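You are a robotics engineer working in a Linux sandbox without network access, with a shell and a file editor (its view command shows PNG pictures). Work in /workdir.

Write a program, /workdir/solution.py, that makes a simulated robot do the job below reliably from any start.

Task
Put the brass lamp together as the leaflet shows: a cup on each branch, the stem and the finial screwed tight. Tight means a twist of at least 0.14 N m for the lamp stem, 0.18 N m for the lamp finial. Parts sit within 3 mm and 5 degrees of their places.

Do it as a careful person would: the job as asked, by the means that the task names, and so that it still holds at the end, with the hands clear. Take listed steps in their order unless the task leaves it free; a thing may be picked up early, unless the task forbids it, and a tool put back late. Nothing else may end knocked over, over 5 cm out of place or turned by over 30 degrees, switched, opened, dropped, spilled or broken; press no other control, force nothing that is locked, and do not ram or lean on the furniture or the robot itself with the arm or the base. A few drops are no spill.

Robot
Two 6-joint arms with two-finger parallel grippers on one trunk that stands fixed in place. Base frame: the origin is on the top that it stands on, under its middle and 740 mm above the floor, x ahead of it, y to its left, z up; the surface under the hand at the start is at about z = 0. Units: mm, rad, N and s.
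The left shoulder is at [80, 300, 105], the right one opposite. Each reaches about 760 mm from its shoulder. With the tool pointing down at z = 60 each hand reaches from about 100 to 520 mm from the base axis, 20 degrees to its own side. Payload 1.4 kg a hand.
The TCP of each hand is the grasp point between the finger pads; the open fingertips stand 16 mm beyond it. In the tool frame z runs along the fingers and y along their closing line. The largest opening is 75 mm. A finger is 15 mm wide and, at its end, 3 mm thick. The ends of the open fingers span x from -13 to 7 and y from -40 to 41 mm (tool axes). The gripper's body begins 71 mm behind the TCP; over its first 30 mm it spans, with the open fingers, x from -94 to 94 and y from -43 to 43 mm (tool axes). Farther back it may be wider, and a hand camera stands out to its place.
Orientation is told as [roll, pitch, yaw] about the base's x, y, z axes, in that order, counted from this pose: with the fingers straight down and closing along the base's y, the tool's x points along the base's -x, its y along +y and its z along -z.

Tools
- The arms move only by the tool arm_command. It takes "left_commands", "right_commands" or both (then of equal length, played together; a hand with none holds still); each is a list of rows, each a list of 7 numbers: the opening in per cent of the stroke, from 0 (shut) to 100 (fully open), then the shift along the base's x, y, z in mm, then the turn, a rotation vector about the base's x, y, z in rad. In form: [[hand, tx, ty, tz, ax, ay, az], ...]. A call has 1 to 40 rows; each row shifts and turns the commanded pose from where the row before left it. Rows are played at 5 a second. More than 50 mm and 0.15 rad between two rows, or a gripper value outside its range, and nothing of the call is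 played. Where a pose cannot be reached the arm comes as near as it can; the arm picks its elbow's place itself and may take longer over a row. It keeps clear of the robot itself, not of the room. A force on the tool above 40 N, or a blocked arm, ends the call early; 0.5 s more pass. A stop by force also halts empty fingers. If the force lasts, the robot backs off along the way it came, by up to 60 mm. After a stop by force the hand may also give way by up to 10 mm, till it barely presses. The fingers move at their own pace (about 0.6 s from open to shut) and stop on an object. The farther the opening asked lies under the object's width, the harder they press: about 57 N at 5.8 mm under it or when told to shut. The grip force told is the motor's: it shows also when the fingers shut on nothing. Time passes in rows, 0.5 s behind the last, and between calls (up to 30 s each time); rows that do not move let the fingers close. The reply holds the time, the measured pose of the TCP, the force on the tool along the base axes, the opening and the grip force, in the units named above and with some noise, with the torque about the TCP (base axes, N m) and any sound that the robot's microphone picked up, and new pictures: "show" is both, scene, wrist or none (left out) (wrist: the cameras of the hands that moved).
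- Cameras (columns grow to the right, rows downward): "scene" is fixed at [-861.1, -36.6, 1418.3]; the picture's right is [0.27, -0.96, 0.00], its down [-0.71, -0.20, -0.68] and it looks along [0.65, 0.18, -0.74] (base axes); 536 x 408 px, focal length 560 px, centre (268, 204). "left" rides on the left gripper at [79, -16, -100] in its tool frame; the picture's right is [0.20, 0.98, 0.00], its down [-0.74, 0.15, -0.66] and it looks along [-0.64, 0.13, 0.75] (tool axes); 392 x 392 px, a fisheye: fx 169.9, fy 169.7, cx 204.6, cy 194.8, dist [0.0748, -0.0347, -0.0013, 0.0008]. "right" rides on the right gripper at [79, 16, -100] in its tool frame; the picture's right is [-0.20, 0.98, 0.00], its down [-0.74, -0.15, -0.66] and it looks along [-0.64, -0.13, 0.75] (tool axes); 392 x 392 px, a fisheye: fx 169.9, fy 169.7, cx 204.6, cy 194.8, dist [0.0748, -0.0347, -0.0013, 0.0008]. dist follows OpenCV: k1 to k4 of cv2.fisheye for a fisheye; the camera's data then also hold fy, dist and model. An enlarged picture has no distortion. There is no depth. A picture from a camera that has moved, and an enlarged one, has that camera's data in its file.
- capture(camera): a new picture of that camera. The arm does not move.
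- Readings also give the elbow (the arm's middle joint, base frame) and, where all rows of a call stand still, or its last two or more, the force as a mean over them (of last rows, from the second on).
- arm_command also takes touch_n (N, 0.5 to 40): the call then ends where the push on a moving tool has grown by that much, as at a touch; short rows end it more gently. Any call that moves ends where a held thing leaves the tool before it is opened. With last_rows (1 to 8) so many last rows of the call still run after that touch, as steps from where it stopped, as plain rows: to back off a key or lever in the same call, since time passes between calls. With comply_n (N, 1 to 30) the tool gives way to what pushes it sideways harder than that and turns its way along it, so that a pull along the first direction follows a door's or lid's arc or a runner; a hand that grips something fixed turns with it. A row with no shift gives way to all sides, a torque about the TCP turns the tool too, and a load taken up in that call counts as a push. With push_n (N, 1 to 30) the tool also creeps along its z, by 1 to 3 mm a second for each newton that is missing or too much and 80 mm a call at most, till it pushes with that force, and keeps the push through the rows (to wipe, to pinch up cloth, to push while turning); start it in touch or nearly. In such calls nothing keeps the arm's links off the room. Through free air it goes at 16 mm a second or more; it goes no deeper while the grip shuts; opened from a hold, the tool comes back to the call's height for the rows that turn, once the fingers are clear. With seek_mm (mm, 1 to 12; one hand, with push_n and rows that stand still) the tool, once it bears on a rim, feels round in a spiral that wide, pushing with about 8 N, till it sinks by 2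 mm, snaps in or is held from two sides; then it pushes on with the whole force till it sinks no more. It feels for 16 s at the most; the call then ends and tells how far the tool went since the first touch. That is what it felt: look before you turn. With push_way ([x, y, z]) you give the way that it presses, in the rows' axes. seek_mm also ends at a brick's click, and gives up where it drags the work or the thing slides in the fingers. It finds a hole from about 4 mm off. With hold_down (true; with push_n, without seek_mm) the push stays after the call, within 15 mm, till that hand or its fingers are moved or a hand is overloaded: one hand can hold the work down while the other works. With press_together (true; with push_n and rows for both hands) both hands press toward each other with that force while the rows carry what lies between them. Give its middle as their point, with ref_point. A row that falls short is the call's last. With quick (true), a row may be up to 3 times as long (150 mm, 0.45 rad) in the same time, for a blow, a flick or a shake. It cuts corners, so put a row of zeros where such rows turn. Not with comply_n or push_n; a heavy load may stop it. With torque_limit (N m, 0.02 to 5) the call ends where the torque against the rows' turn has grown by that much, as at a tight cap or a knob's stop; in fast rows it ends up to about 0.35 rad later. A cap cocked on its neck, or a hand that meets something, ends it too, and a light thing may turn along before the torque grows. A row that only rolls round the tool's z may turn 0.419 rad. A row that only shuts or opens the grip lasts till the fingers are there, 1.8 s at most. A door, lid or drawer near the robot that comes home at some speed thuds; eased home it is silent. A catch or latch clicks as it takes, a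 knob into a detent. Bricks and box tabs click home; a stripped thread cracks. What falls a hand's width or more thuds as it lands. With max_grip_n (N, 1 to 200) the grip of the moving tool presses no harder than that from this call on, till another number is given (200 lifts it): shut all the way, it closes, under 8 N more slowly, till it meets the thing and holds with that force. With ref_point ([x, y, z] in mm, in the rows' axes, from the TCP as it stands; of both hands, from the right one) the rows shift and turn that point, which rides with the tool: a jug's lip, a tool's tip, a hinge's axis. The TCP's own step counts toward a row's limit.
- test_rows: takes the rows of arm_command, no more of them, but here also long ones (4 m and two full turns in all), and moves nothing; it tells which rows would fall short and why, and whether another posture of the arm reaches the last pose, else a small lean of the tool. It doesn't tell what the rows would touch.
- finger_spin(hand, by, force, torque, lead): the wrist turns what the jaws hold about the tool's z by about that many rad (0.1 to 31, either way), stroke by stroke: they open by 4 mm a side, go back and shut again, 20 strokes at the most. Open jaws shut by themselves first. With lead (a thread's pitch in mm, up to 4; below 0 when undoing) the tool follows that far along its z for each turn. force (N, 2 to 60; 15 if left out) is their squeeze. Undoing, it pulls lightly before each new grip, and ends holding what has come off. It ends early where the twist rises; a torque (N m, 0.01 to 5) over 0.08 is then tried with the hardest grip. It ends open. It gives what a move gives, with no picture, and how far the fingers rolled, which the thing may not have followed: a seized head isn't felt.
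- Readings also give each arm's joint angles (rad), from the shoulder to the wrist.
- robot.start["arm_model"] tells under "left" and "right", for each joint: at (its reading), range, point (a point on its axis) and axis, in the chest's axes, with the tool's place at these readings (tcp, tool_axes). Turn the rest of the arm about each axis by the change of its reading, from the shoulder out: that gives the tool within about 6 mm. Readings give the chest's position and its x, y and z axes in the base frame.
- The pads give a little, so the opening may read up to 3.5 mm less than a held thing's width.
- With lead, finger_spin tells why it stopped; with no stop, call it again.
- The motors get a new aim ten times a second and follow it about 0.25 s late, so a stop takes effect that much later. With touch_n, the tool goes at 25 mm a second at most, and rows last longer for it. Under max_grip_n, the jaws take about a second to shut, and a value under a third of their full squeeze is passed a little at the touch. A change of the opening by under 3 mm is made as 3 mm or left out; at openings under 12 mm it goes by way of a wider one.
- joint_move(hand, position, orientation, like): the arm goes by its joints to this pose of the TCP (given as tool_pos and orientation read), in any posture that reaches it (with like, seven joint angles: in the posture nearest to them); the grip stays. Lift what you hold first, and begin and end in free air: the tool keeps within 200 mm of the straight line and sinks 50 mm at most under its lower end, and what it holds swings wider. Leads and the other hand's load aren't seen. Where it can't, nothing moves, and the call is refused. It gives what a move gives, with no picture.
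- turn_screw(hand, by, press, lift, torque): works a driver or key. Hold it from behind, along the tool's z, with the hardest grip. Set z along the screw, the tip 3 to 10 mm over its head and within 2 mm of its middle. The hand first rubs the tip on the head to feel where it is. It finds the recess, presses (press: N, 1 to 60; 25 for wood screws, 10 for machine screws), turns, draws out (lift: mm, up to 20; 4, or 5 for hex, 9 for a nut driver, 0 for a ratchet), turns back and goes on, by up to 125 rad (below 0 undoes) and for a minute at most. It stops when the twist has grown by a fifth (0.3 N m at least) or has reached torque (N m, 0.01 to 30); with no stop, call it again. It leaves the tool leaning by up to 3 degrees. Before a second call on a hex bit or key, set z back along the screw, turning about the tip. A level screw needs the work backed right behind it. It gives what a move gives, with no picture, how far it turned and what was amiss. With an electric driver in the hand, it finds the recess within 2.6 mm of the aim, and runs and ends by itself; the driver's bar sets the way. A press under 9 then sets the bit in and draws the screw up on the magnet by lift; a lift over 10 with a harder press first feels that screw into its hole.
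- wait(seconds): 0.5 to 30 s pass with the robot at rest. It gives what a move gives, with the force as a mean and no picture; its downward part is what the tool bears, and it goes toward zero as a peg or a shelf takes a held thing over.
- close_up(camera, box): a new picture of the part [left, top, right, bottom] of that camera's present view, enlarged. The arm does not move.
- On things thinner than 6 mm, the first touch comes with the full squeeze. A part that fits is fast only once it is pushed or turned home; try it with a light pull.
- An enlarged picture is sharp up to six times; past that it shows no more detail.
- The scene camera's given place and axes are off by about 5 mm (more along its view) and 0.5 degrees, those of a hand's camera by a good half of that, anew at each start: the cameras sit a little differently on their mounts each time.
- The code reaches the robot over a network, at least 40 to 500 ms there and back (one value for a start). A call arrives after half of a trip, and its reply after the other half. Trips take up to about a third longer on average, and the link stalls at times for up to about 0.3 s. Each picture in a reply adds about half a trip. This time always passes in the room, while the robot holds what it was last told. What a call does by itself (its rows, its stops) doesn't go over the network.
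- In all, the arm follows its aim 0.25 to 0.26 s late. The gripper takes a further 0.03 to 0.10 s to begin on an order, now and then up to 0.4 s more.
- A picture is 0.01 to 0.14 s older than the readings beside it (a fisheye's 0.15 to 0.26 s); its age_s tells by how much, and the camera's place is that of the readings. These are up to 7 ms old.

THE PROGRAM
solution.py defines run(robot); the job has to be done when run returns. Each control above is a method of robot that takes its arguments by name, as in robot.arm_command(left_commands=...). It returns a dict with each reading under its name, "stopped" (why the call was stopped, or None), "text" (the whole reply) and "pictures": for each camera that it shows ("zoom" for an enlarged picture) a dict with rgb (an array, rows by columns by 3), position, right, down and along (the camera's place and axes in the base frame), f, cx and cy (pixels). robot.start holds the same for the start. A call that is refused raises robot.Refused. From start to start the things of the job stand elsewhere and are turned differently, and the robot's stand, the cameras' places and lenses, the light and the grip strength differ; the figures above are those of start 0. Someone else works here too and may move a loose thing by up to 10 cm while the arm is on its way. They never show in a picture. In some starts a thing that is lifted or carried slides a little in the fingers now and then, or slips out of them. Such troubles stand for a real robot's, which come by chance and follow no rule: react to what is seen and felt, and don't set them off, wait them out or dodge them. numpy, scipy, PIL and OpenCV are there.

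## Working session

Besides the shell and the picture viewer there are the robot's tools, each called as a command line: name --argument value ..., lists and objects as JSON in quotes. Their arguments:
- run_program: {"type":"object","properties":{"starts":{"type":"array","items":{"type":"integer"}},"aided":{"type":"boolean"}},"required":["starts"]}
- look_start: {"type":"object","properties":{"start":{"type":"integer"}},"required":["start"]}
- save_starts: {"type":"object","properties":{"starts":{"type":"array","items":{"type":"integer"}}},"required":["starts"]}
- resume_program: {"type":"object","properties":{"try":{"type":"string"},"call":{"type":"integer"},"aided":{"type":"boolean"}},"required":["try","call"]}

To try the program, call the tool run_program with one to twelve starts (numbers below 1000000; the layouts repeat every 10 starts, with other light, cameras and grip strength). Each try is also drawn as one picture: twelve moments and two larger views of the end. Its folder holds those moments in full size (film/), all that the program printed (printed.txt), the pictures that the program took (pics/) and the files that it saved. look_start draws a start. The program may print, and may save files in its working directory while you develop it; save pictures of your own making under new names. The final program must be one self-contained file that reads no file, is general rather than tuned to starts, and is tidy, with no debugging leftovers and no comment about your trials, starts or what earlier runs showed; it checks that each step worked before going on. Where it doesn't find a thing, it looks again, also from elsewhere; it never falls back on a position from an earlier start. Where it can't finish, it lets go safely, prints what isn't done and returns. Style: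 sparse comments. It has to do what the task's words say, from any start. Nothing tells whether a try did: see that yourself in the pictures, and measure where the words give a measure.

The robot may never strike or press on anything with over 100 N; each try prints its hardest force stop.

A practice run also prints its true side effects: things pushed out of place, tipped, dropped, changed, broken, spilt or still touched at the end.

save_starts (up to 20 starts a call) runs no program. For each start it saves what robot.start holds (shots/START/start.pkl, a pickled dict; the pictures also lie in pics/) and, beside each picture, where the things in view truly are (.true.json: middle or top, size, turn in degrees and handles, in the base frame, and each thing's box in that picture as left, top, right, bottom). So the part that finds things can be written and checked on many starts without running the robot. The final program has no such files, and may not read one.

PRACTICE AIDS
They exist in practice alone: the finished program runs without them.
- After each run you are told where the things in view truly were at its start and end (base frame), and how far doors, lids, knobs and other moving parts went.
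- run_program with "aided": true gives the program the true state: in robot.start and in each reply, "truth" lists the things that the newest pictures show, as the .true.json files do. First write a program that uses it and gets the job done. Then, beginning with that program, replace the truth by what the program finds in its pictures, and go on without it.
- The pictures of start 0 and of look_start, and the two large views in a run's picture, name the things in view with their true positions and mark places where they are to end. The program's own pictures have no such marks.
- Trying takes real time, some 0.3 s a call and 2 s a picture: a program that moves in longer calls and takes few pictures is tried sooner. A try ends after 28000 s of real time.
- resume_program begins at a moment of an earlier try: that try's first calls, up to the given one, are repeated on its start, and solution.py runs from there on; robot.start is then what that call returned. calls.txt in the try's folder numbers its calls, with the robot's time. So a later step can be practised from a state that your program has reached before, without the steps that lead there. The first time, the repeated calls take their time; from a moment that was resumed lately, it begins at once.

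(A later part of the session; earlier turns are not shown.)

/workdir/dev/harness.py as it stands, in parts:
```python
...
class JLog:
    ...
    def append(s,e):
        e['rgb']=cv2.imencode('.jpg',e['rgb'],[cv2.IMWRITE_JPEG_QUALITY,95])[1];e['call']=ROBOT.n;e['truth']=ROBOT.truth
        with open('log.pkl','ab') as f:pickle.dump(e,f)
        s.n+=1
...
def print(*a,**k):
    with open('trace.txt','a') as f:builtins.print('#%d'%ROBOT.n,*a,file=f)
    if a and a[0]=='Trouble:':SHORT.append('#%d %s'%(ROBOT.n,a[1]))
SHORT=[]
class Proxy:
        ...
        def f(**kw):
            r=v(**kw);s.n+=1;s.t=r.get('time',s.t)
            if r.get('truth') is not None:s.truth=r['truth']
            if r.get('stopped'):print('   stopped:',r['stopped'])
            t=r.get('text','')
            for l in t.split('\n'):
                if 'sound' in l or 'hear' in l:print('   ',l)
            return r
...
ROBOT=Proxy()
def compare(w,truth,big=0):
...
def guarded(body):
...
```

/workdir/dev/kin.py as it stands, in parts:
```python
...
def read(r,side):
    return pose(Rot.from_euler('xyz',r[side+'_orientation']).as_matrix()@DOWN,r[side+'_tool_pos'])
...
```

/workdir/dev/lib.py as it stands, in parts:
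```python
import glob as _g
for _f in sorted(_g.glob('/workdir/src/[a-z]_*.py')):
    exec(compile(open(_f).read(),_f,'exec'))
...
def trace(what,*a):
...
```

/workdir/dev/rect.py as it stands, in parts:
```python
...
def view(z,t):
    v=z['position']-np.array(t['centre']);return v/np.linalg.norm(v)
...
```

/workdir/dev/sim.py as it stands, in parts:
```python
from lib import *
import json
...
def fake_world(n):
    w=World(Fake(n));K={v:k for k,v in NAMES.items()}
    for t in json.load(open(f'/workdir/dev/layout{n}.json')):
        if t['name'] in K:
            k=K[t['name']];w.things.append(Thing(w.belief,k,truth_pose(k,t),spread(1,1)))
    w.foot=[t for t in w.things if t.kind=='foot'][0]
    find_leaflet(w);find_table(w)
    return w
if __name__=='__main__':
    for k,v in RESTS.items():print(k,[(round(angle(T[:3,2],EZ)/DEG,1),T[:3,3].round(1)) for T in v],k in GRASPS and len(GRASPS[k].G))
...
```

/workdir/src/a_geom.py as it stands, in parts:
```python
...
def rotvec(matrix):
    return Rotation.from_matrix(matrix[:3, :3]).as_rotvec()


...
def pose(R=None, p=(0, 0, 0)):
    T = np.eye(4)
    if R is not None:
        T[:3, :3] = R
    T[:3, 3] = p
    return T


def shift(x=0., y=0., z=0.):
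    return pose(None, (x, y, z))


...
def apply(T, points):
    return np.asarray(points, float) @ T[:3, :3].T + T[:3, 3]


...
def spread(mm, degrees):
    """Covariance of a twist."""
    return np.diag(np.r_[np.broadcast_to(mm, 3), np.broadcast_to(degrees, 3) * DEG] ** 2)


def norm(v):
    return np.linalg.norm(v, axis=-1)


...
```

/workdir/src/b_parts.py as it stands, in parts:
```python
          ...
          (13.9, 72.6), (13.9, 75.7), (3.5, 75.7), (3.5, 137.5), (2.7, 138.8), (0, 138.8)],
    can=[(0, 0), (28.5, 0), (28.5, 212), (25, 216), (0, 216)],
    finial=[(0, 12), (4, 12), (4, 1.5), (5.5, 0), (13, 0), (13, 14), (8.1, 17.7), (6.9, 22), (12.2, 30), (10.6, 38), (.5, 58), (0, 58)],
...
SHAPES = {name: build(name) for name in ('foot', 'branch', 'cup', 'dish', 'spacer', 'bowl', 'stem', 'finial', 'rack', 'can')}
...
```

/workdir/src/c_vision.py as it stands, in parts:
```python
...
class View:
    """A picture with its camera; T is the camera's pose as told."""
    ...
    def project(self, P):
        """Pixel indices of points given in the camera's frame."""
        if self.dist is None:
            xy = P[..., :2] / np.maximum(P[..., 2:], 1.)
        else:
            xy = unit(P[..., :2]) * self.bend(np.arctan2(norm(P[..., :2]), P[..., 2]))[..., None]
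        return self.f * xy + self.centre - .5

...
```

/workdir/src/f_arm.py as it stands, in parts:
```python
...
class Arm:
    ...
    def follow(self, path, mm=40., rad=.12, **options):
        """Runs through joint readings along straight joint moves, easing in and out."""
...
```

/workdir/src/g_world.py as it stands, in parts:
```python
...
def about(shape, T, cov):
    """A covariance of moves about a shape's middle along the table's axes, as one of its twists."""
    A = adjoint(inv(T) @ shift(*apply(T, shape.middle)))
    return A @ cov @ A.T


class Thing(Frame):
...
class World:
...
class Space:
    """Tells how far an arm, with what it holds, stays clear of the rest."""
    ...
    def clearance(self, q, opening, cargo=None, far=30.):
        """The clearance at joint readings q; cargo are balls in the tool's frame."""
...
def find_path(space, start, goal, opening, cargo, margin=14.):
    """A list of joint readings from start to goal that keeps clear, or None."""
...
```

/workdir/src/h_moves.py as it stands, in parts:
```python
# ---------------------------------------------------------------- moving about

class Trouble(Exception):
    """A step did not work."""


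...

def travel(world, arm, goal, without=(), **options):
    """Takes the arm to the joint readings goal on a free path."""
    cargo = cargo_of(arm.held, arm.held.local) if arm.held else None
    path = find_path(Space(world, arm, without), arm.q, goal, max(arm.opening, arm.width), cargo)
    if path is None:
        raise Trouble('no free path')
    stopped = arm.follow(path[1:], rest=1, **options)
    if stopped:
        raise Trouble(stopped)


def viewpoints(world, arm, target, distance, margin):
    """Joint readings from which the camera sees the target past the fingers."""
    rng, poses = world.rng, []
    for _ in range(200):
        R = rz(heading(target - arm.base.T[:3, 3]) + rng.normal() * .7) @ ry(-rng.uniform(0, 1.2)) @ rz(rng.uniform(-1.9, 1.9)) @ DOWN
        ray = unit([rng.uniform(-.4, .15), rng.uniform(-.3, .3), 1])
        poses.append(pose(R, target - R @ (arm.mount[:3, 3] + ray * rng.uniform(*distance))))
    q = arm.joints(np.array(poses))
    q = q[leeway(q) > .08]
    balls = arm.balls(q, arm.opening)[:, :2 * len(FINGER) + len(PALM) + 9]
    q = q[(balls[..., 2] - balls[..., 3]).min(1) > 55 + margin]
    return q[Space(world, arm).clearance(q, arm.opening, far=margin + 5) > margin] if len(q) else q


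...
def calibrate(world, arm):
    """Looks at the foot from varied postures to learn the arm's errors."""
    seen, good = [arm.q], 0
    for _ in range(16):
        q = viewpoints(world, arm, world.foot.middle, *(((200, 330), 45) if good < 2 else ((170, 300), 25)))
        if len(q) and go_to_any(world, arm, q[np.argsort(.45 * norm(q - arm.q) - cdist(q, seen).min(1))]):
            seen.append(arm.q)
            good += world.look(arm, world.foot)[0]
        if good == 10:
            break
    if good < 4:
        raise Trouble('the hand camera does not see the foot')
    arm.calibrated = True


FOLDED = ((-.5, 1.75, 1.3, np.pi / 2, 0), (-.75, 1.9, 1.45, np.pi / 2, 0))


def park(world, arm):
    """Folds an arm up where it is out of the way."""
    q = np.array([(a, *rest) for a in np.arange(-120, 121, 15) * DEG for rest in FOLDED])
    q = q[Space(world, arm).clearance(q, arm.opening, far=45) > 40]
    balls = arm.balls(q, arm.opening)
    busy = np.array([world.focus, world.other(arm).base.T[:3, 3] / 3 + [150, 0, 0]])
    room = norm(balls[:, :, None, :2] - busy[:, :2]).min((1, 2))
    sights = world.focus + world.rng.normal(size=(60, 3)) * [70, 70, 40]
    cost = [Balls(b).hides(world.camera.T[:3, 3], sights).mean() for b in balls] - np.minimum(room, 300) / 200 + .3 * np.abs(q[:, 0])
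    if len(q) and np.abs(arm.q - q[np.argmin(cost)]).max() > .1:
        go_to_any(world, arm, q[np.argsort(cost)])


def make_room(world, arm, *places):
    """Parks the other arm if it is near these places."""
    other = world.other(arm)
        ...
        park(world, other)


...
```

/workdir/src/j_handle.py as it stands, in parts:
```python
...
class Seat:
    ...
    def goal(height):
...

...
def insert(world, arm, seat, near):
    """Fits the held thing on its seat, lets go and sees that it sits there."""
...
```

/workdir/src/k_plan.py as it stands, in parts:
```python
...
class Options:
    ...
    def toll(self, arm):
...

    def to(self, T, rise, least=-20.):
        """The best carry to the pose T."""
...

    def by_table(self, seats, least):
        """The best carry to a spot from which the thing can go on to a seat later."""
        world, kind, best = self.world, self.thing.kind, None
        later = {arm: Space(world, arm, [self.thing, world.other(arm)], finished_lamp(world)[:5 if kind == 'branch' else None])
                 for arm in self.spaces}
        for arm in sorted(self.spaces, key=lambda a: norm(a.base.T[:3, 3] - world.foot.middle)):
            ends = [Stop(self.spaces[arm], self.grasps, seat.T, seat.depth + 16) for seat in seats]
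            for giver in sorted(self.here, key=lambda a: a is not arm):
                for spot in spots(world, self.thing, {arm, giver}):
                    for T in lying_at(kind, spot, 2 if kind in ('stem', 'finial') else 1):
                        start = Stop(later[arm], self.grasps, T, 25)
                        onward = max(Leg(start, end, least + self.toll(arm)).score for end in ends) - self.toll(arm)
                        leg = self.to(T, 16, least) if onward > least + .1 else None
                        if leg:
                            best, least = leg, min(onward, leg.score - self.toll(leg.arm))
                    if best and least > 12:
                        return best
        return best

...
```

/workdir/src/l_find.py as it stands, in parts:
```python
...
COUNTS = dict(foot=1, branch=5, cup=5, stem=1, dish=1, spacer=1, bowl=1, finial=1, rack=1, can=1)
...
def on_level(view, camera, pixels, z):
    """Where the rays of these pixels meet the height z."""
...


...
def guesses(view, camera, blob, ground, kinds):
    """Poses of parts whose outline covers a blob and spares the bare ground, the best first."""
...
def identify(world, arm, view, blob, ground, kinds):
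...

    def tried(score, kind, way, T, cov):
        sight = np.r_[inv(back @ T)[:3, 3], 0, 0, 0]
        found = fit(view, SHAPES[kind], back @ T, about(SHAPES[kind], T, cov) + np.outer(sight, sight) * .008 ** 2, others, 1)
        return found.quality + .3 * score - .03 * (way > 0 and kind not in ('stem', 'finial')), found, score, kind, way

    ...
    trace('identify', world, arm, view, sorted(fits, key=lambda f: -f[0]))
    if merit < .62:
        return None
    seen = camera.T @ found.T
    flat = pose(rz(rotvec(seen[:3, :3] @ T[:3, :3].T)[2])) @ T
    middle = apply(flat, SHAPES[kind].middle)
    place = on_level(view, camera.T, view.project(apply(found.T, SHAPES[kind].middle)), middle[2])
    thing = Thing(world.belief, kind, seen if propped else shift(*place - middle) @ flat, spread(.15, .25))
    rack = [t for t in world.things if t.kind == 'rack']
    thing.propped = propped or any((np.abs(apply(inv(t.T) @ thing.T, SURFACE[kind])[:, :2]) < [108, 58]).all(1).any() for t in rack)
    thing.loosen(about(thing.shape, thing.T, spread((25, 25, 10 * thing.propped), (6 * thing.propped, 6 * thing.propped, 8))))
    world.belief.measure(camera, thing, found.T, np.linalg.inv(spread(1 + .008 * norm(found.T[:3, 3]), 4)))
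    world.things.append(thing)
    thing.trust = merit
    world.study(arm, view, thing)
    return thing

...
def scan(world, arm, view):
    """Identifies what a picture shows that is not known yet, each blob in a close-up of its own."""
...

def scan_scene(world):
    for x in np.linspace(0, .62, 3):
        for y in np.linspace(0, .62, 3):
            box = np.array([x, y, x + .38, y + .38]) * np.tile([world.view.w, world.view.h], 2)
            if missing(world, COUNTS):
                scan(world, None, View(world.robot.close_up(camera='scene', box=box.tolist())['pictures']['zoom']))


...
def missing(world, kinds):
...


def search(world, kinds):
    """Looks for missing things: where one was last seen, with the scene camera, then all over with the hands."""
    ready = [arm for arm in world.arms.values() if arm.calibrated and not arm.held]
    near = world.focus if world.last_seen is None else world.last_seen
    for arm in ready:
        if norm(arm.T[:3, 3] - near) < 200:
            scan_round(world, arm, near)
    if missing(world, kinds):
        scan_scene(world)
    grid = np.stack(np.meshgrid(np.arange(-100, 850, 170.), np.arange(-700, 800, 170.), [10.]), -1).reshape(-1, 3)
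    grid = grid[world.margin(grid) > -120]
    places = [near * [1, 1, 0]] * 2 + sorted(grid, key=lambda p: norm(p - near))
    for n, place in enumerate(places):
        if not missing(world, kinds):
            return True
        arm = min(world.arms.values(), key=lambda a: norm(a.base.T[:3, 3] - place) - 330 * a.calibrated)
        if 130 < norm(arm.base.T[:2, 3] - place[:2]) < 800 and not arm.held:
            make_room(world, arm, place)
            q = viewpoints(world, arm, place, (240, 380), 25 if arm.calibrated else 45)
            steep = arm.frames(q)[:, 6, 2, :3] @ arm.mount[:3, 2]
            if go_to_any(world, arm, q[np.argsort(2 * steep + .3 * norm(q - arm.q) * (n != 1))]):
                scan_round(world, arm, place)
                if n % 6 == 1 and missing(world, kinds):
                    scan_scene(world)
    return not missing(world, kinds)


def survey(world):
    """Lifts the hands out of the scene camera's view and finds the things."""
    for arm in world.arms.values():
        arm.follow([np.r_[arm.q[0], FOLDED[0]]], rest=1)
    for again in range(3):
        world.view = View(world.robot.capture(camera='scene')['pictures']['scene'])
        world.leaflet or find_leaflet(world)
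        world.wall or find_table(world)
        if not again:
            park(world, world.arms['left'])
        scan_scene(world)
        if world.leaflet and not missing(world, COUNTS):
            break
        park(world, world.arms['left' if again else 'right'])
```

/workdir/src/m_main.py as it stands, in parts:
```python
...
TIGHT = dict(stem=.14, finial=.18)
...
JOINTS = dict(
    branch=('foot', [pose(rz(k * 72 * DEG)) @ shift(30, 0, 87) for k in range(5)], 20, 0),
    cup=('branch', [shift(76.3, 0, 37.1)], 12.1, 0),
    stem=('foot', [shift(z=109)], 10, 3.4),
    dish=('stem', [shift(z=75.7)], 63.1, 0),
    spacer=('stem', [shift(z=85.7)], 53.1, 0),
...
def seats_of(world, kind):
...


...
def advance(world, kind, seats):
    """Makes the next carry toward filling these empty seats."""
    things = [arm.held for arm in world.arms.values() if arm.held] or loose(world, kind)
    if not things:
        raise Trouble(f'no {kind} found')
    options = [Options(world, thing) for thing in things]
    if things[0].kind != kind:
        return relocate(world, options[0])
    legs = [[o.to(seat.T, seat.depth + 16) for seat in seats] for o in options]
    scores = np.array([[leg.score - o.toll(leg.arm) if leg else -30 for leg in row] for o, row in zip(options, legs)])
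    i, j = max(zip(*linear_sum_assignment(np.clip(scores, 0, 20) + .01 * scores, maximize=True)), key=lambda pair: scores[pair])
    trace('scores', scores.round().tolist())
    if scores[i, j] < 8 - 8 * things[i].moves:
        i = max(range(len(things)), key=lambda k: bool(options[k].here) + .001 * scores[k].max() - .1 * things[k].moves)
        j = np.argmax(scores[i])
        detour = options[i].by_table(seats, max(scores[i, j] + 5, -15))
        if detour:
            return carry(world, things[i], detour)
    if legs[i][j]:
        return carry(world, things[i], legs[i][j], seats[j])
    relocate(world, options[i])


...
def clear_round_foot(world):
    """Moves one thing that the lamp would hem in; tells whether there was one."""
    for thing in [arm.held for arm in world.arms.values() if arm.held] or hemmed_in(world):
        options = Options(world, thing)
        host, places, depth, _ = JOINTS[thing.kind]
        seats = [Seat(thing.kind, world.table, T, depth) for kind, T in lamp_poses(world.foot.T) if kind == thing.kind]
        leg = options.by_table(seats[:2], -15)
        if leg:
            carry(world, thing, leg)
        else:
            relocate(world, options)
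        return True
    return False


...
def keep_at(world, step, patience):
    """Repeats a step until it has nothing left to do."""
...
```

View /workdir/view/a.png

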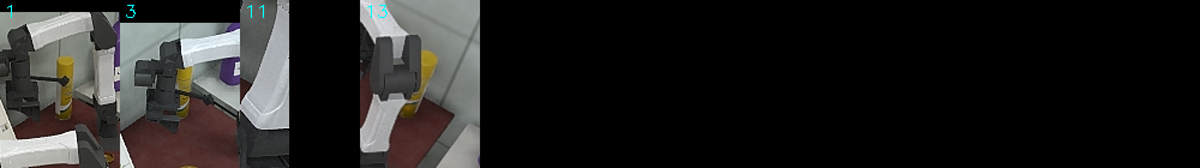

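```bash
cd /workdir; python - <<'E'
import re
def sub(p,a,b,n=1):
    s=open(p).read();assert a in s,(p,a);open(p,'w').write(s.replace(a,b) if n==0 else s.replace(a,b,n))
sub('src/b_parts.py',"can=[(0, 0), (28.5, 0), (28.5, 212), (25, 216), (0, 216)]","can=[(0, 0), (28.5, 0), (28.5, 192), (26, 195), (0, 195)]")
p='src/l_find.py';s=open(p).read()
old=s[s.index("    def tried(score, kind"):s.index("    rack = [t for t in world.things if t.kind == 'rack']")]
new='''    def tried(score, kind, way, T, propped=False):
        sight = np.r_[inv(back @ T)[:3, 3], 0, 0, 0]
        cov = about(SHAPES[kind], T, spread(4, 8) if propped else spread((3, 3, .5), (1, 1, 5))) + np.outer(sight, sight) * .01 ** 2
        found = fit(view, SHAPES[kind], back @ T, cov, others, 1)
        flat = pose(rz(rotvec((camera.T @ found.T)[:3, :3] @ T[:3, :3].T)[2])) @ T
        middle = apply(flat, SHAPES[kind].middle)
        flat = shift(*on_level(view, camera.T, view.project(apply(found.T, SHAPES[kind].middle)), middle[2]) - middle) @ flat
        merit = found.quality + .3 * score - .1 * propped - .08 * (way > 0 and kind not in ('stem', 'finial'))
        fits.append((merit, found, score, kind, way, flat, propped))
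        return flat

    for score, kind, way, _, T in guesses(view, camera.T, blob, ground, kinds):
        tried(score, kind, way, T)
    for _, found, score, kind, way, T, _ in sorted(fits, key=lambda f: -f[0])[:3]:
        if found.quality < .6 and kind in JOINTS:
            tried(score, kind, way, tried(score, kind, way, T, True))
    most = max([f[1].quality * f[1].count for f in fits] + [1])
    fits = sorted([(f[0] + .15 * (f[1].quality * f[1].count / most - 1), *f[1:]) for f in fits], key=lambda f: -f[0])
    trace('identify', world, arm, view, fits)
    if not fits or fits[0][0] < .62:
        return None
    merit, found, _, kind, _, flat, propped = fits[0]
    thing = Thing(world.belief, kind, camera.T @ found.T if propped else flat, spread(.15, .25))
'''
s=s.replace(old,new)
s=s.replace('''            if missing(world, COUNTS):
                scan(world, None, View(''','''            if missing(world, kinds):
                scan(world, None, View(''').replace("def scan_scene(world):","def scan_scene(world, kinds=COUNTS):")
s=s.replace('''    if missing(world, kinds):
        scan_scene(world)
    grid''','''    scan_scene(world, kinds)
    grid''').replace('''                if n % 6 == 1 and missing(world, kinds):
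                    scan_scene(world)''','''                if n % 6 == 1:
                    scan_scene(world, kinds)''')
s=s.replace("q = viewpoints(world, arm, place, (240, 380), 25 if arm.calibrated else 45)","q = viewpoints(world, arm, place, (260, 440), 25 if arm.calibrated else 45, 100 if norm(place - world.focus) < 400 else 205)")
s=s.replace('''        if world.leaflet and not missing(world, COUNTS):
            break
        park(world, world.arms['left' if again else 'right'])''','''        if world.leaflet and world.foot:
            break
        park(world, world.arms['left' if again else 'right'], 1 + again)''')
open(p,'w').write(s)

p='src/h_moves.py'
sub(p,"def viewpoints(world, arm, target, distance, margin):","def viewpoints(world, arm, target, distance, margin, height):")
sub(p,".min(1) > 55 + margin]",".min(1) > height]")
sub(p,"(((200, 330), 45) if good < 2 else ((170, 300), 25))","(((200, 330), 45, 100) if good < 2 else ((170, 300), 25, 80))")
sub(p,'''    path = find_path(Space(world, arm, without), arm.q, goal, max(arm.opening, arm.width), cargo)
    if path is None:
        raise Trouble('no free path')
    stopped = arm.follow(path[1:], rest=1, **options)
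''','''    space, opening, path = Space(world, arm), max(arm.opening, arm.width), None
    folded = [min(norm(np.array(FOLDED) - q[1:])) < .15 for q in (arm.q, goal)]
    if any(folded) and abs(goal[0] - arm.q[0]) > .5:
        via = np.r_[goal[0], arm.q[1:]] if folded[0] else np.r_[arm.q[0], goal[1:]]
        if space.clearance(via, opening, cargo)[0] > 20:
            legs = [find_path(space, a, b, opening, cargo) for a, b in ((arm.q, via), (via, goal))]
            path = legs[0] + legs[1][1:] if all(legs) else None
    path = path or find_path(space, arm.q, goal, opening, cargo)
    if path is None:
        raise Trouble('no free path')
    stopped = arm.follow(path[1:], rest=1)
''')
sub(p,"def travel(world, arm, goal, without=(), **options):","def travel(world, arm, goal):")
sub(p,'"""Takes the arm to the joint readings goal on a free path."""','"""Takes the arm to the joint readings goal on a free path; a folded arm swings round high up."""')
sub(p,"FOLDED = ((-.5, 1.75, 1.3, np.pi / 2, 0), (-.75, 1.9, 1.45, np.pi / 2, 0))\n\n\n","")
sub(p,"# ---------------------------------------------------------------- moving about\n","# ---------------------------------------------------------------- moving about\n\nFOLDED = ((-.5, 1.75, 1.3, np.pi / 2, 0), (-.75, 1.9, 1.45, np.pi / 2, 0))\n\n")
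sub(p,"def park(world, arm):\n    \"\"\"Folds an arm up where it is out of the way.\"\"\"","def park(world, arm, least=0.):\n    \"\"\"Folds an arm up where it is out of the way, swung round by at least least.\"\"\"")
sub(p,"    q = q[Space(world, arm).clearance(q, arm.opening, far=45) > 40]","    q = q[(Space(world, arm).clearance(q, arm.opening, far=45) > 40) & (np.abs(q[:, 0] - arm.q[0]) >= least)]")
sub('src/l_find.py',"'right'], 1 + again)","'right'], .6)")

p='src/m_main.py'
open(p,'a').write('''

def lacking(world):
    """What the lamp lacks, by a last look at every part."""
    notes = []
    for kind in JOINTS:
        seats = seats_of(world, kind)
        count = sum(bool(seat.part) for seat in seats)
        if count < COUNTS[kind]:
            notes.append(f'{COUNTS[kind] - count} {kind} not fitted')
        elif kind in TIGHT and not seats[0].done:
            notes.append(f'{kind} not tight')
    return notes


def run(robot):
    world = World(robot)
    survey(world)
    if not (world.foot or search(world, ['foot'])):
        print('Not done: the lamp foot was not found.')
        return
    arm = min(world.arms.values(), key=lambda a: norm(a.base.T[:3, 3] - world.foot.middle))
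    make_room(world, arm, world.foot.middle)
    calibrate(world, arm)
    search(world, ['foot', *JOINTS])
    keep_at(world, clear_round_foot, 4)
    keep_at(world, next_step, 14)
    for arm in world.arms.values():
        park(world, arm)
    notes = lacking(world)
    print('Not done: ' + ', '.join(notes) + '.' if notes else 'The lamp is assembled.')
''')
sub(p,"detour = options[i].by_table(seats, max(scores[i, j] + 5, -15))","detour = options[i].by_table(seats, max(scores[i, j] + 5, -15) if things[i].moves else max(scores[i, j] - 3, -15))")
E
cat > solution.py <<'E'
import sys;sys.path.insert(0,'/workdir/dev')
import harness as H
from harness import *
run=guarded(H.full)
E
cat >> dev/harness.py <<'E'
_next,_clear,_run=next_step,clear_round_foot,run
WORLD=[None]
def snap(w):
    WORLD[0]=w
    pickle.dump(w,open('ck%d.pkl'%ROBOT.n,'wb'));print('--- checkpoint',ROBOT.n,'t=%.0f'%ROBOT.t,'cpu=%.0f'%time.process_time())
    if ROBOT.truth and not getattr(w,'shown',0):
        w.shown=1;print(*compare(w,ROBOT.capture(camera='scene')['truth']),sep='; ')
def next_step(w):snap(w);return _next(w)
def clear_round_foot(w):snap(w);return _clear(w)
def full(robot):
    _run(robot);SHORT.append(str(lacking(WORLD[0])))
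def resumed(folder,n,clear=False):
    def body(robot):
        ROBOT.n=n;w=pickle.load(open('/workdir/runs/%s/ck%d.pkl'%(folder,n),'rb'))
        if clear:keep_at(w,clear_round_foot,4)
        keep_at(w,next_step,PATIENCE[0])
        for a in w.arms.values():park(w,a)
        SHORT.append(str(lacking(w)))
    return guarded(body)
PATIENCE=[14]
E
cd dev; export OMP_NUM_THREADS=1; python - <<'E'
from harness import *
exec(open("sim.py").read().split("if __name__")[0].replace("from lib import *",""))
w=fake_world(1);w.robot=ROBOT;print(len(pickle.dumps(w)));import builtins;builtins.print(len(pickle.dumps(w)))
E
rm -f trace.txt
```

```text
1870223
```

```bash
cd /workdir; python - <<'E'
def sub(p,a,b,n=1):
    s=open(p).read();assert a in s,(p,a);open(p,'w').write(s.replace(a,b) if n==0 else s.replace(a,b,n))
sub('src/m_main.py',"max(scores[i, j] + 5, -15) if things[i].moves else max(scores[i, j] - 3, -15))","max(scores[i, j] + 4, -10))")
sub('src/m_main.py',"seats[:2], -15)","seats[:2], -10)")
sub('src/k_plan.py',"leg = self.to(T, 16, least) if","leg = self.to(T, 16, least - 8) if")
sub('src/k_plan.py',"min(onward, leg.score - self.toll(leg.arm))","min(onward, leg.score + 8 - self.toll(leg.arm))")
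E
cat > dev/sub.py <<'E'
def sub(p,a,b,n=1):
    p='/workdir/src/'+p+'.py' if '/' not in p else p
    s=open(p).read();assert a in s,(p,a);open(p,'w').write(s.replace(a,b) if n==0 else s.replace(a,b,n))
E
df -h /workdir | tail -1; du -sh runs
```

```text
/dev/vda        252G  2.5G   79G   3% /
907M	runs
```

run_program --starts '[48,44]' --aided true

```text
start 48: the program ran to its end; ended at 833 s after 595 calls; force stops 1, the hardest at 40 N; side effects: lp dish is still touched; picture: runs/017_start48/film.png
truly, at the start (base frame, mm): lamp foot middle [344.0, 216.0, 60.0], turned 137.0 degrees; lamp branch middle [652.0, 345.0, 21.0], turned 66.0 degrees; oil cup middle [192.0, 261.0, 16.0], turned -113.0 degrees; lamp branch middle [373.0, 353.0, 21.0], turned 132.0 degrees; oil cup middle [-34.0, 148.0, 16.0], turned -26.0 degrees; lamp branch middle [449.0, 302.0, 21.0], turned 39.0 degrees; oil cup middle [140.0, -12.0, 16.0], turned 55.0 degrees; lamp branch middle [615.0, 607.0, 21.0], turned -64.0 degrees; oil cup middle [162.0, 131.0, 16.0], turned 170.0 degrees; lamp branch middle [180.0, 377.0, 21.0], turned 114.0 degrees; oil cup middle [197.0, -104.0, 16.0], turned -78.0 degrees; drip dish middle [518.0, 270.0, 5.0], turned 71.0 degrees; ball spacer middle [281.0, 307.0, 11.0], turned -102.0 degrees; oil bowl middle [276.0, 57.0, 11.0], turned 51.0 degrees; lamp stem middle [386.0, 38.0, 14.0], turned -122.0 degrees; lamp finial middle [274.0, 435.0, 13.0], turned -2.0 degrees
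truly, at the end (base frame, mm): lamp foot middle [345.0, 216.0, 60.0], turned 137.0 degrees; lamp branch middle [415.0, 207.0, 112.0], turned -7.0 degrees; oil cup middle [366.0, 111.0, 138.0], turned -81.0 degrees; lamp branch middle [294.0, 264.0, 112.0], turned 137.0 degrees; lamp branch middle [375.0, 279.0, 112.0], turned 65.0 degrees; oil cup middle [267.0, 288.0, 138.0], turned 126.0 degrees; lamp branch middle [359.0, 147.0, 112.0], turned -79.0 degrees; oil cup middle [452.0, 203.0, 138.0], turned -152.0 degrees; lamp branch middle [284.0, 181.0, 112.0], turned -151.0 degrees; oil cup middle [252.0, 163.0, 138.0], turned -45.0 degrees; drip dish middle [513.0, 269.0, 25.0], turned 71.0 degrees; ball spacer middle [281.0, 307.0, 11.0], turned -102.0 degrees; oil bowl middle [276.0, 57.0, 11.0], turned 51.0 degrees; lamp stem middle [345.0, 216.0, 179.0], turned 173.0 degrees; lamp finial middle [274.0, 435.0, 13.0], turned -2.0 degrees; lid middle [205.0, -403.0, 190.0], turned -135.0 degrees
calls 595 time 832 real 700 cpu 164; #595 no free path; #595 no free path; #595 no free path; #595 no free path; #595 no free path; #595 no free path; #595 no free path; #595 no free path; #595 no free path; #595 no free path; #595 no free path; ['1 dish not fitted', '1 spacer not fitted', '1 bowl not fitted', '1 finial not fitted']

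start 44: the program ran to its end; ended at 3194 s after 2561 calls; force stops 0; side effects: none; picture: runs/017_start44/film.png
truly, at the start (base frame, mm): lamp foot middle [410.0, 156.0, 60.0], turned -135.0 degrees; lamp branch middle [761.0, 364.0, 21.0], turned 141.0 degrees; oil cup middle [268.0, 168.0, 16.0], turned -120.0 degrees; lamp branch middle [662.0, 557.0, 21.0], turned 123.0 degrees; oil cup middle [200.0, -144.0, 16.0], turned -149.0 degrees; lamp branch middle [519.0, 485.0, 21.0], turned -35.0 degrees; oil cup middle [207.0, 235.0, 16.0], turned -72.0 degrees; lamp branch middle [564.0, 154.0, 21.0], turned -42.0 degrees; oil cup middle [490.0, 37.0, 16.0], turned -65.0 degrees; lamp branch middle [252.0, 334.0, 21.0], turned -14.0 degrees; oil cup middle [251.0, -1.0, 16.0], turned 158.0 degrees; drip dish middle [338.0, 256.0, 5.0], turned -28.0 degrees; ball spacer middle [420.0, 487.0, 11.0], turned 59.0 degrees; oil bowl middle [321.0, -226.0, 11.0], turned 125.0 degrees; lamp stem middle [482.0, 243.0, 16.0], turned 113.0 degrees; lamp finial middle [663.0, 269.0, 13.0], turned 142.0 degrees
truly, at the end (base frame, mm): 
calls 2561 time 3194 real 2875 cpu 494; #115 stopped in row 4 (left hand): the held thing left the tool; the commanded pose is now the measured one; #322 stopped in row 4 (left hand): the held thing left the tool; the commanded pose is now the measured one; #370 stopped in row 6 (left hand): the held thing left the tool; the commanded pose is now the measured one; #420 stopped in row 8 (left hand): the held thing left the tool; the commanded pose is now the measured one; #472 stopped in row 6 (right hand): the held thing left the tool; the commanded pose is now the measured one; #529 stopped in row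 12 (left hand): the held thing left the tool; the commanded pose is now the measured one; #2151 stopped in row 6 (left hand): the held thing left the tool; the commanded pose is now the measured one; ['1 cup not fitted', '1 stem not fitted', '1 dish not fitted', '1 spacer not fitted', '1 bowl not fitted', '1 finial not fitted']
```

```bash
cd /workdir; grep -v " sees " runs/017_start48/trace.txt | cut -c1-200 | grep -v "identify" | head -150
```

```text
#3 leaflet [480.5  78.  -43.8] 0.4428599051066807
#90 --- checkpoint 90 t=101 cpu=20
#91 foot [-6. -0. -1.] t0.85 branch [-7. -0.  0.] t1.00 cup [-6. -1.  0.] t0.86 branch [-7. -2.  0.] t0.97 cup [-6. -2. -0.] t1.07 branch [-2.  0.  0.] t0.91 cup [-6. -0. -0.] t1.13 branch [-6. -1.  0
#91 --- checkpoint 91 t=101 cpu=46
#91 scores [[-30.0, -8.0, 4.0, 6.0, 4.0], [28.0, 29.0, 28.0, 29.0, 28.0], [22.0, 15.0, 14.0, 22.0, 24.0], [26.0, 13.0, 23.0, 27.0, 29.0], [28.0, 29.0, 28.0, 28.0, 22.0]]
#91 carry left branch [366. 351.  21.] to [316. 236.  87.] True 29.5 5.6
#100 gripped branch 5.6 5.0 50.0
#102 in hand [ 0.28 -0.3   0.61 -0.47  0.14 -0.15] 5.0 [ 0.3 -0.2 -0.9]
#117 lined up [ 0.27 22.28  0.  ]
#118 lowered 16 0 [ 0.67 14.8   0.01] [ 1.39 -0.31  0.06] [-0.03  0.04 -0.02]
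#119 lowered 0 0 [ 0.74 -0.5   0.  ] [0.78 0.04 5.64] [0.   0.07 0.  ]
#122 placed branch True [ 0.42 -0.25  0.02]
#123 --- checkpoint 123 t=169 cpu=53
#123 scores [[-30.0, 4.0, 6.0, 4.0], [26.0, 27.0, 27.0, 28.0], [19.0, 14.0, 22.0, 24.0], [26.0, 23.0, 27.0, 29.0]]
#123 carry left branch [174. 376.  21.] to [312. 201.  87.] True 27.1 5.6
#130 gripped branch 5.6 5.0 50.2
#132 in hand [ 0.19 -0.18  0.49 -0.25  0.15 -0.18] 5.0 [ 0.1  0.1 -1.5]
#145 lined up [ 0.38 22.21  0.01]
#146 lowered 16 0 [ 0.37 13.66  0.  ] [ 1.47 -0.99  0.75] [ 0.02 -0.04 -0.01]
#147 lowered 0 0 [ 0.8  -0.59  0.  ] [ 1.19 -1.12  6.67] [0.03 0.06 0.03]
#150 placed branch True [ 0.04 -0.22  0.02]
#151 --- checkpoint 151 t=208 cpu=59
#151 scores [[-30.0, 6.0, 4.0], [19.0, 21.0, 24.0], [26.0, 27.0, 29.0]]
#151 carry left branch [447. 303.  21.] to [350. 243.  87.] True 26.0 5.6
#160 gripped branch 5.6 5.4 49.9
#162 in hand [-0.35 -0.04  0.32  0.16 -0.05  0.16] 5.4 [ 0.4  0.1 -1.4]
#178 lined up [ 0.39 22.27  0.  ]
#179 lowered 16 0 [ 0.66 13.18  0.  ] [ 2.45 -0.11  0.17] [-0.09  0.01 -0.02]
#180 lowered 0 0 [ 0.62 -0.95  0.01] [ 1.74 -0.31  7.3 ] [0.   0.13 0.01]
#183 placed branch True [ 0.05 -0.79  0.02]
#184 --- checkpoint 184 t=246 cpu=63
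#184 scores [[6.0, 4.0], [21.0, 22.0]]
#184 carry left branch [646. 345.  21.] to [368. 212.  87.] True 22.2 5.6
#188 Trouble: the branch is not where it was
#188 --- checkpoint 188 t=251 cpu=64
#204 scores [[6.0, 4.0], [22.0, 23.0]]
#204 carry left branch [627. 333.  21.] to [368. 212.  87.] True 23.0 5.6
#208 replan
#208 --- checkpoint 208 t=265 cpu=68
#208 scores [[6.0, 4.0], [21.0, 22.0]]
#208 carry left branch [645. 344.  21.] to [368. 211.  87.] True 22.1 5.6
#211 replan
#211 --- checkpoint 211 t=269 cpu=69
#211 scores [[6.0, 4.0], [20.0, 21.0]]
#211 carry left branch [660. 345.  21.] to [368. 212.  87.] True 21.1 5.6
#212    stopped: stopped in row 4 (left hand): the force on the tool passed its limit at 40 N (the readings are from after the stop); the commanded pose is now the measured one
#212 Trouble: stopped in row 4 (left hand): the force on the tool passed its limit at 40 N (the readings are from after the stop); the commanded pose is now the measured one
#212 --- checkpoint 212 t=272 cpu=70
#212 scores [[6.0, 4.0], [20.0, 21.0]]
#212 carry left branch [660. 345.  21.] to [368. 212.  87.] True 21.1 5.6
#218 replan
#218 --- checkpoint 218 t=277 cpu=72
#218 scores [[6.0, 4.0], [20.0, 22.0]]
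#218 carry left branch [653. 345.  21.] to [368. 212.  87.] True 21.5 5.6
#230 gripped branch 5.6 5.0 49.4
#232 in hand [ 0.05 -0.21 -0.61 -0.01  0.1  -0.88] 5.0 [-6.8  2.3 -2.5]
#244 lined up [ 0.25 21.89  0.01]
#245 lowered 16 0 [ 0.64 14.65  0.  ] [ 1.91 -0.48  0.66] [ 0.03  0.09 -0.03]
#246 lowered 0 0 [ 0.88 -0.33  0.  ] [-0.76 -0.08  2.61] [ 0.06  0.17 -0.03]
#249 placed branch True [ 0.55 -0.06  0.03]
#250 --- checkpoint 250 t=310 cpu=74
#250 scores [[6.0]]
#250 carry left branch [610. 606.  21.] to [283. 602.   1.] False 5.7 7.1
#259 gripped branch 7.1 6.1 50.0
#261 in hand [-0.58 -1.35 -0.96 -0.55  0.4   0.59] 6.1 [-0.7 -1.1 -2.7]
#269 --- checkpoint 269 t=337 cpu=75
#269 scores [[27.0]]
#269 carry left branch [320. 580.  21.] to [344. 185.  87.] True 26.9 5.6
#278 gripped branch 5.6 5.4 49.7
#280 in hand [ 0.45 -0.07 -0.22 -0.21  0.25 -0.06] 5.4 [-0.3  0.5 -1.5]
#293 lined up [ 0.16 21.93  0.  ]
#294 lowered 16 0 [ 0.19 13.77  0.  ] [ 2.62 -0.9   0.79] [ 0.04  0.02 -0.01]
#295 lowered 0 0 [ 0.22 -0.39  0.  ] [ 1.78 -0.07  4.84] [ 0.09  0.08 -0.01]
#298 placed branch True [ 0.2  -0.1   0.02]
#299 --- checkpoint 299 t=375 cpu=77
#299 scores [[28.0, 27.0, 28.0, 28.0, 28.0], [24.0, 23.0, 24.0, -30.0, 24.0], [28.0, 27.0, 28.0, 28.0, 27.0], [28.0, 28.0, 28.0, 28.0, 28.0], [27.0, 27.0, 27.0, 27.0, 27.0]]
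#299 carry left cup [155. 131.  16.] to [445. 202. 122.] True 27.7 45.5
#308 gripped cup 45.5 42.8 50.2
#310 in hand [ 0.   -0.44  0.25 -0.43  0.01 -0.  ] 42.8 [ 0.3 -0.1 -3.7]
#325 lined up [ 0.55 13.68  0.  ]
#326 lowered 8.1 0 [0.53 6.25 0.  ] [ 3.45 -0.73  1.11] [ 0.05  0.   -0.02]
#327 lowered 0 0 [ 0.44 -0.35  0.  ] [ 3.34 -1.16  3.47] [0.  0.1 0. ]
#330 placed cup True [0.3  0.57 0.  ]
#331 --- checkpoint 331 t=418 cpu=85
#331 scores [[24.0, 23.0, 23.0, -30.0], [28.0, 27.0, 28.0, 28.0], [28.0, 28.0, 28.0, 28.0], [27.0, 27.0, 27.0, 27.0]]
#331 carry left cup [133. -12.  16.] to [260. 288. 122.] True 27.7 45.5
#341 gripped cup 45.5 43.2 49.4
#343 in hand [ 0.19 -0.13  0.56  0.12  0.1  -0.  ] 43.2 [ 0.1 -0.4 -1.2]
#359 lined up [ 0.86 14.87  0.  ]
#360 lowered 8.1 0 [0.65 5.83 0.  ] [-0.44 -0.55 -0.29] [0.   0.01 0.02]
#361 lowered 0 0 [ 0.75 -0.39  0.  ] [-0.58  0.78  4.79] [-0.06  0.04 -0.01]
#364 placed cup True [0.14 0.76 0.01]
#365 --- checkpoint 365 t=461 cpu=91
#365 scores [[24.0, 23.0, 23.0], [27.0, 27.0, 27.0], [27.0, 27.0, 27.0]]
#365 carry left cup [-40. 146.  16.] to [384. 312. 122.] True 27.5 45.5
#375 gripped cup 45.5 43.9 49.8
#377 in hand [-3.77  1.3  -0.53  2.91  0.97  0.  ] 43.9 [ 1.3  1.5 -2.7]
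#391 lined up [ 0.86 15.21  0.  ]
#392 lowered 8.1 0 [0.95 5.8  0.  ] [ 1.66 -0.31  0.3 ] [0.   0.05 0.03]
#393 lowered 0 0 [ 0.78 -0.19  0.  ] [2.34 0.17 2.68] [-0.02  0.09 -0.01]
#396 placed cup True [0.29 1.06 0.  ]
#397 --- checkpoint 397 t=506 cpu=96
#397 scores [[24.0, 23.0], [27.0, 27.0]]
#397 carry left cup [186. 259.  16.] to [246. 162. 122.] True 26.8 45.5
#404 gripped cup 45.5 42.8 49.5
#405    stopped: stopped in row 6 (left hand): the held thing left the tool; the commanded pose is now the measured one
#405 Trouble: stopped in row 6 (left hand): the held thing left the tool; the commanded pose is now the measured one
#406 --- checkpoint 406 t=525 cpu=99
#410 scores [[27.0, 27.0], [28.0, 28.0]]
#410 carry left cup [ 190. -103.   16.] to [246. 162. 122.] True 27.7 45.5
#420 gripped cup 45.5 43.6 50.1
#422 in hand [ 0.06 -0.1   0.11  0.22 -0.26  0.  ] 43.6 [ 0.6  0.  -1. ]
#433 lined up [ 0.73 13.99  0.  ]
#434 lowered 8.1 0 [0.74 6.04 0.  ] [-0.07 -0.53 -0.54] [ 0.01 -0.04  0.  ]
#435 lowered 0 0 [ 0.52 -0.66  0.01] [ 0.53 -1.45  3.31] [0.07 0.06 0.02]
#438 placed cup True [0.89 0.55 0.01]
#439 --- checkpoint 439 t=566 cpu=105
#439 scores [[27.0]]
#439 carry left cup [186. 259.  16.] to [360. 110. 122.] True 26.7 45.5
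#446 gripped cup 45.5 43.2 49.4
#448 in hand [-0.78  0.05  0.12  0.45  0.28  0.  ] 43.2 [ 0.6  1.1 -1.7]
#464 lined up [ 0.35 14.    0.  ]
#465 lowered 8.1 0 [1.5  5.97 0.  ] [ 1.8 -1.3  0.6] [ 0.03 -0.01  0.01]
#466 lowered 0 0 [ 1.13 -0.83  0.  ] [ 1.54 -1.34  3.14] [0.08 0.07 0.01]
#469 placed cup True [0.76 0.77 0.  ]
#470 --- checkpoint 470 t=603 cpu=109
#470 scores [[23.0]]
#470 carry left stem [380.  38.  14.] to [339. 215. 109.] True 22.9 29.0
#479 gripped stem 29.0 28.1 49.5
#481 in hand [-0.9   0.03 -0.86 -0.18  0.36 -0.  ] 28.1 [ 0.1 -1.5 -4.4]
#494 lined up [ 0.81 12.15  0.01]
#495 lowered 6 0 [1.5  5.73 0.  ] [ 0.67 -1.34 -1.63] [0.01 0.01 0.05]
#496 lowered 3.4 0 [0.44 3.87 0.  ] [-2.11  0.67  0.73] [ 0.16  0.15 -0.02]
#499 placed stem True [0.41 4.41 0.  ]
#500 --- checkpoint 500 t=652 cpu=121
#510 stroke 130 None -0.02 [-0.01 -0.14 -0.01] 27.7 [0.23 3.55 0.  ]
#518 stroke 130 None 0.01 [ 0.    0.04 -0.02] 28.1 [0.13 3.21 0.  ]
#526 stroke 130 None 0.01 [ 0.06 -0.14  0.08] 27.4 [0.14 2.74 0.  ]
#533 stroke 129 None -0.01 [0.13 0.1  0.07] 27.4 [0.15 2.38 0.  ]
#541 stroke 130 None -0.01 [-0.07 -0.19  0.  ] 28.1 [0.17 1.95 0.  ]
#549 stroke 129 None 0.03 [ 0.03 -0.01  0.02] 28.1 [0.13 1.43 0.  ]
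#557 stroke 129 None 0.05 [-0.03  0.12  0.02] 27.4 [0.1  1.   0.01]
#565 stroke 130 None -0.03 [ 0.01 -0.29  0.02] 28.1 [0.11 0.49 0.01]
#573    stopped: stopped in row 11 (left hand): the torque grew by the amount asked; the commanded pose is now the measured one
#573 stroke 51 stopped in row 11 (left hand): the torque grew by the amount asked; the commanded pose is now the measured one 0.06 [-0.09  0.01 -0.2 ] 28.1 [0.12 0.01 0.01]
#581    stopped: stopped in row 5 (left hand): the torque grew by the amount asked; the commanded pose is now the measured one
#581 stroke 7 stopped in row 5 (left hand): the torque grew by the amount asked; the commanded pose is now the measured one -0.03 [-0.13 -0.14 -0.31] 27.4 [ 0.21 -0.19  0.  ]
#586 --- checkpoint 586 t=814 cpu=124
#586 scores [[20.0]]
#586 carry left dish [515. 268.   5.] to [339. 214. 184.] True 20.3 59
```

```bash
cd /workdir; awk -F'[# ]' '$2>=184 && $2<=230' runs/017_start48/trace.txt | cut -c1-170 | grep -v -e checkpoint -e scores; echo; awk -F'[# ]' '$2>=586' runs/017_start48/trace.txt | cut -c1-170 | head -22
```

```text
#184  [108] scene sees branch q0.78 n99 s1.2  [ 1.4 -3.3 -1.9] [-0.   0.1 -0.1]
#184 carry left branch [646. 345.  21.] to [368. 212.  87.] True 22.2 5.6
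#186  [109] left sees branch q0.00 n314 s0.0 BAD [ 0. -0.  0.] [-0. -0. -0.]
#187  [110] left sees branch q0.00 n315 s0.4 BAD [-0.1 -2.7  0. ] [-0.3 -0.   2.1]
#188  [111] scene sees branch q0.00 n0 s0.0 BAD [0. 0. 0.] [0. 0. 0.]
#188 Trouble: the branch is not where it was
#190  [112] identify 545.0 271.0 28.0 finial0 0.35(q0.27 s0.25) finial0 0.34(q0.27 s0.25) spacer1 0.25(q0.26 s0.40)
#204  [113] identify 627.0 334.0 -7.0 branch0 0.87(q0.70 s0.55)
#204  [114] left sees branch q0.35 n340 s3.6 BAD [-3.2  5.1 -4. ] [0.9 0.4 0.4]
#204 carry left branch [627. 333.  21.] to [368. 212.  87.] True 23.0 5.6
#206  [115] left sees branch q0.27 n158 s4.2 BAD [  6.5 -16.5   2.4] [ 0.4 -0.1 -1.5]
#207  [116] left sees branch q0.36 n198 s2.7 BAD [  4.2 -15.5   0.2] [ 0.4 -0.1 -1.5]
#208  [117] scene sees branch q0.75 n193 s3.7  [ 20.8 -18.   -0.4] [-0.2  0.1  0.3]
#208  [118] scene sees branch q0.75 n193 s3.7  [ 20.8 -18.   -0.4] [-0.2  0.1  0.3]
#208 replan
#208 carry left branch [645. 344.  21.] to [368. 211.  87.] True 22.1 5.6
#210  [119] left sees branch q0.10 n315 s4.8 BAD [-0.7 -6.3 -0.2] [0.1 0.4 0.1]
#211  [120] left sees branch q0.71 n287 s4.7  [  7.2 -14.5   5.1] [-0.  -0.3 -0.3]
#211  [121] left sees branch q0.72 n286 s4.2  [  6.8 -14.4   5.4] [-0.1 -0.3 -0.3]
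#211 replan
#211 carry left branch [660. 345.  21.] to [368. 212.  87.] True 21.1 5.6
#212    stopped: stopped in row 4 (left hand): the force on the tool passed its limit at 40 N (the readings are from after the stop); the commanded pose is now the measur
#212 Trouble: stopped in row 4 (left hand): the force on the tool passed its limit at 40 N (the readings are from after the stop); the commanded pose is now the measured 
#212 carry left branch [660. 345.  21.] to [368. 212.  87.] True 21.1 5.6
#214  [122] left sees branch q0.62 n275 s3.7  [ 0.6  3.4 -2.4] [0.2 0.1 0.1]
#214  [123] left sees branch q0.62 n275 s2.5  [ 0.7  3.4 -2.4] [0.2 0.1 0.1]
#216  [124] left sees branch q0.21 n251 s5.2 BAD [-0.3  1.9  1.1] [-0.  -0.2  0.4]
#217  [125] left sees branch q0.22 n248 s5.7 BAD [-0.9  1.5  2. ] [-0.1 -0.3  0.4]
#218  [126] left sees branch q0.62 n252 s2.4  [-3.3  4.5  0.5] [-0.4 -0.  -0.1]
#218 replan
#218 carry left branch [653. 345.  21.] to [368. 212.  87.] True 21.5 5.6
#220  [127] left sees branch q0.12 n304 s5.0 BAD [-1.2 -3.6  0.4] [-0.4 -0.  -0.4]
#221  [128] left sees branch q0.68 n305 s3.6  [ 1.9 -7.9  2.5] [-0.1 -0.1  0. ]
#221  [129] left sees branch q0.70 n305 s3.1  [-0.7 -7.5  3.4] [-0.1 -0.  -0.1]
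#223  [130] left sees branch q0.64 n281 s4.9  [-0.4  3.3 -1.3] [0.1 0.2 0.1]
#223  [131] left sees branch q0.64 n281 s2.2  [-0.1  3.3 -1.4] [0.2 0.1 0.1]
#225  [132] left sees branch q0.40 n264 s5.6 BAD [-0.5  3.5 -1. ] [ 0.3 -0.1  0.1]
#226  [133] left sees branch q0.40 n264 s5.3 BAD [-0.4  3.4 -1.1] [ 0.3 -0.   0.1]
#227  [134] left sees branch q0.67 n268 s2.3  [-0.6  4.3 -0.8] [-0.4 -0.  -0.1]
#230 gripped branch 5.6 5.0 49.4

#586 --- checkpoint 586 t=814 cpu=124
#586 scores [[20.0]]
#586 carry left dish [515. 268.   5.] to [339. 214. 184.] True 20.3 59
#588  [317] left sees dish q0.69 n348 s1.5  [-1.8 -0.3  0.2] [ 0.  -0.1 -0. ]
#590  [318] left sees dish q0.75 n345 s1.1  [-0.4 -0.2 -0.1] [ 0.  0. -0.]
#593 gripped dish 59 56.5 50.5
#595  [319] left sees dish q0.72 n332 s0.7  [-0.8 -0.2  0.3] [-0.2 -0.4  0. ]
#595 in hand [-0.71 -0.14  0.23 -0.21 -0.4   0.  ] 56.5 [ 0.5 -0.2 -2.4]
#595 Trouble: no free path
#595 --- checkpoint 595 t=832 cpu=129
#595 scores [[24.0]]
#595 carry left dish [509. 268.  25.] to [339. 214. 184.] True 23.9 56.5
#595 Trouble: no free path
#595 --- checkpoint 595 t=832 cpu=131
#595 scores [[24.0]]
#595 carry left dish [509. 268.  25.] to [339. 214. 184.] True 23.9 56.5
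#595 Trouble: no free path
#595 --- checkpoint 595 t=832 cpu=133
#595 scores [[24.0]]
#595 carry left dish [509. 268.  25.] to [339. 214. 184.] True 23.9 56.5
#595 Trouble: no free path
#595 --- checkpoint 595 t=832 cpu=135
```

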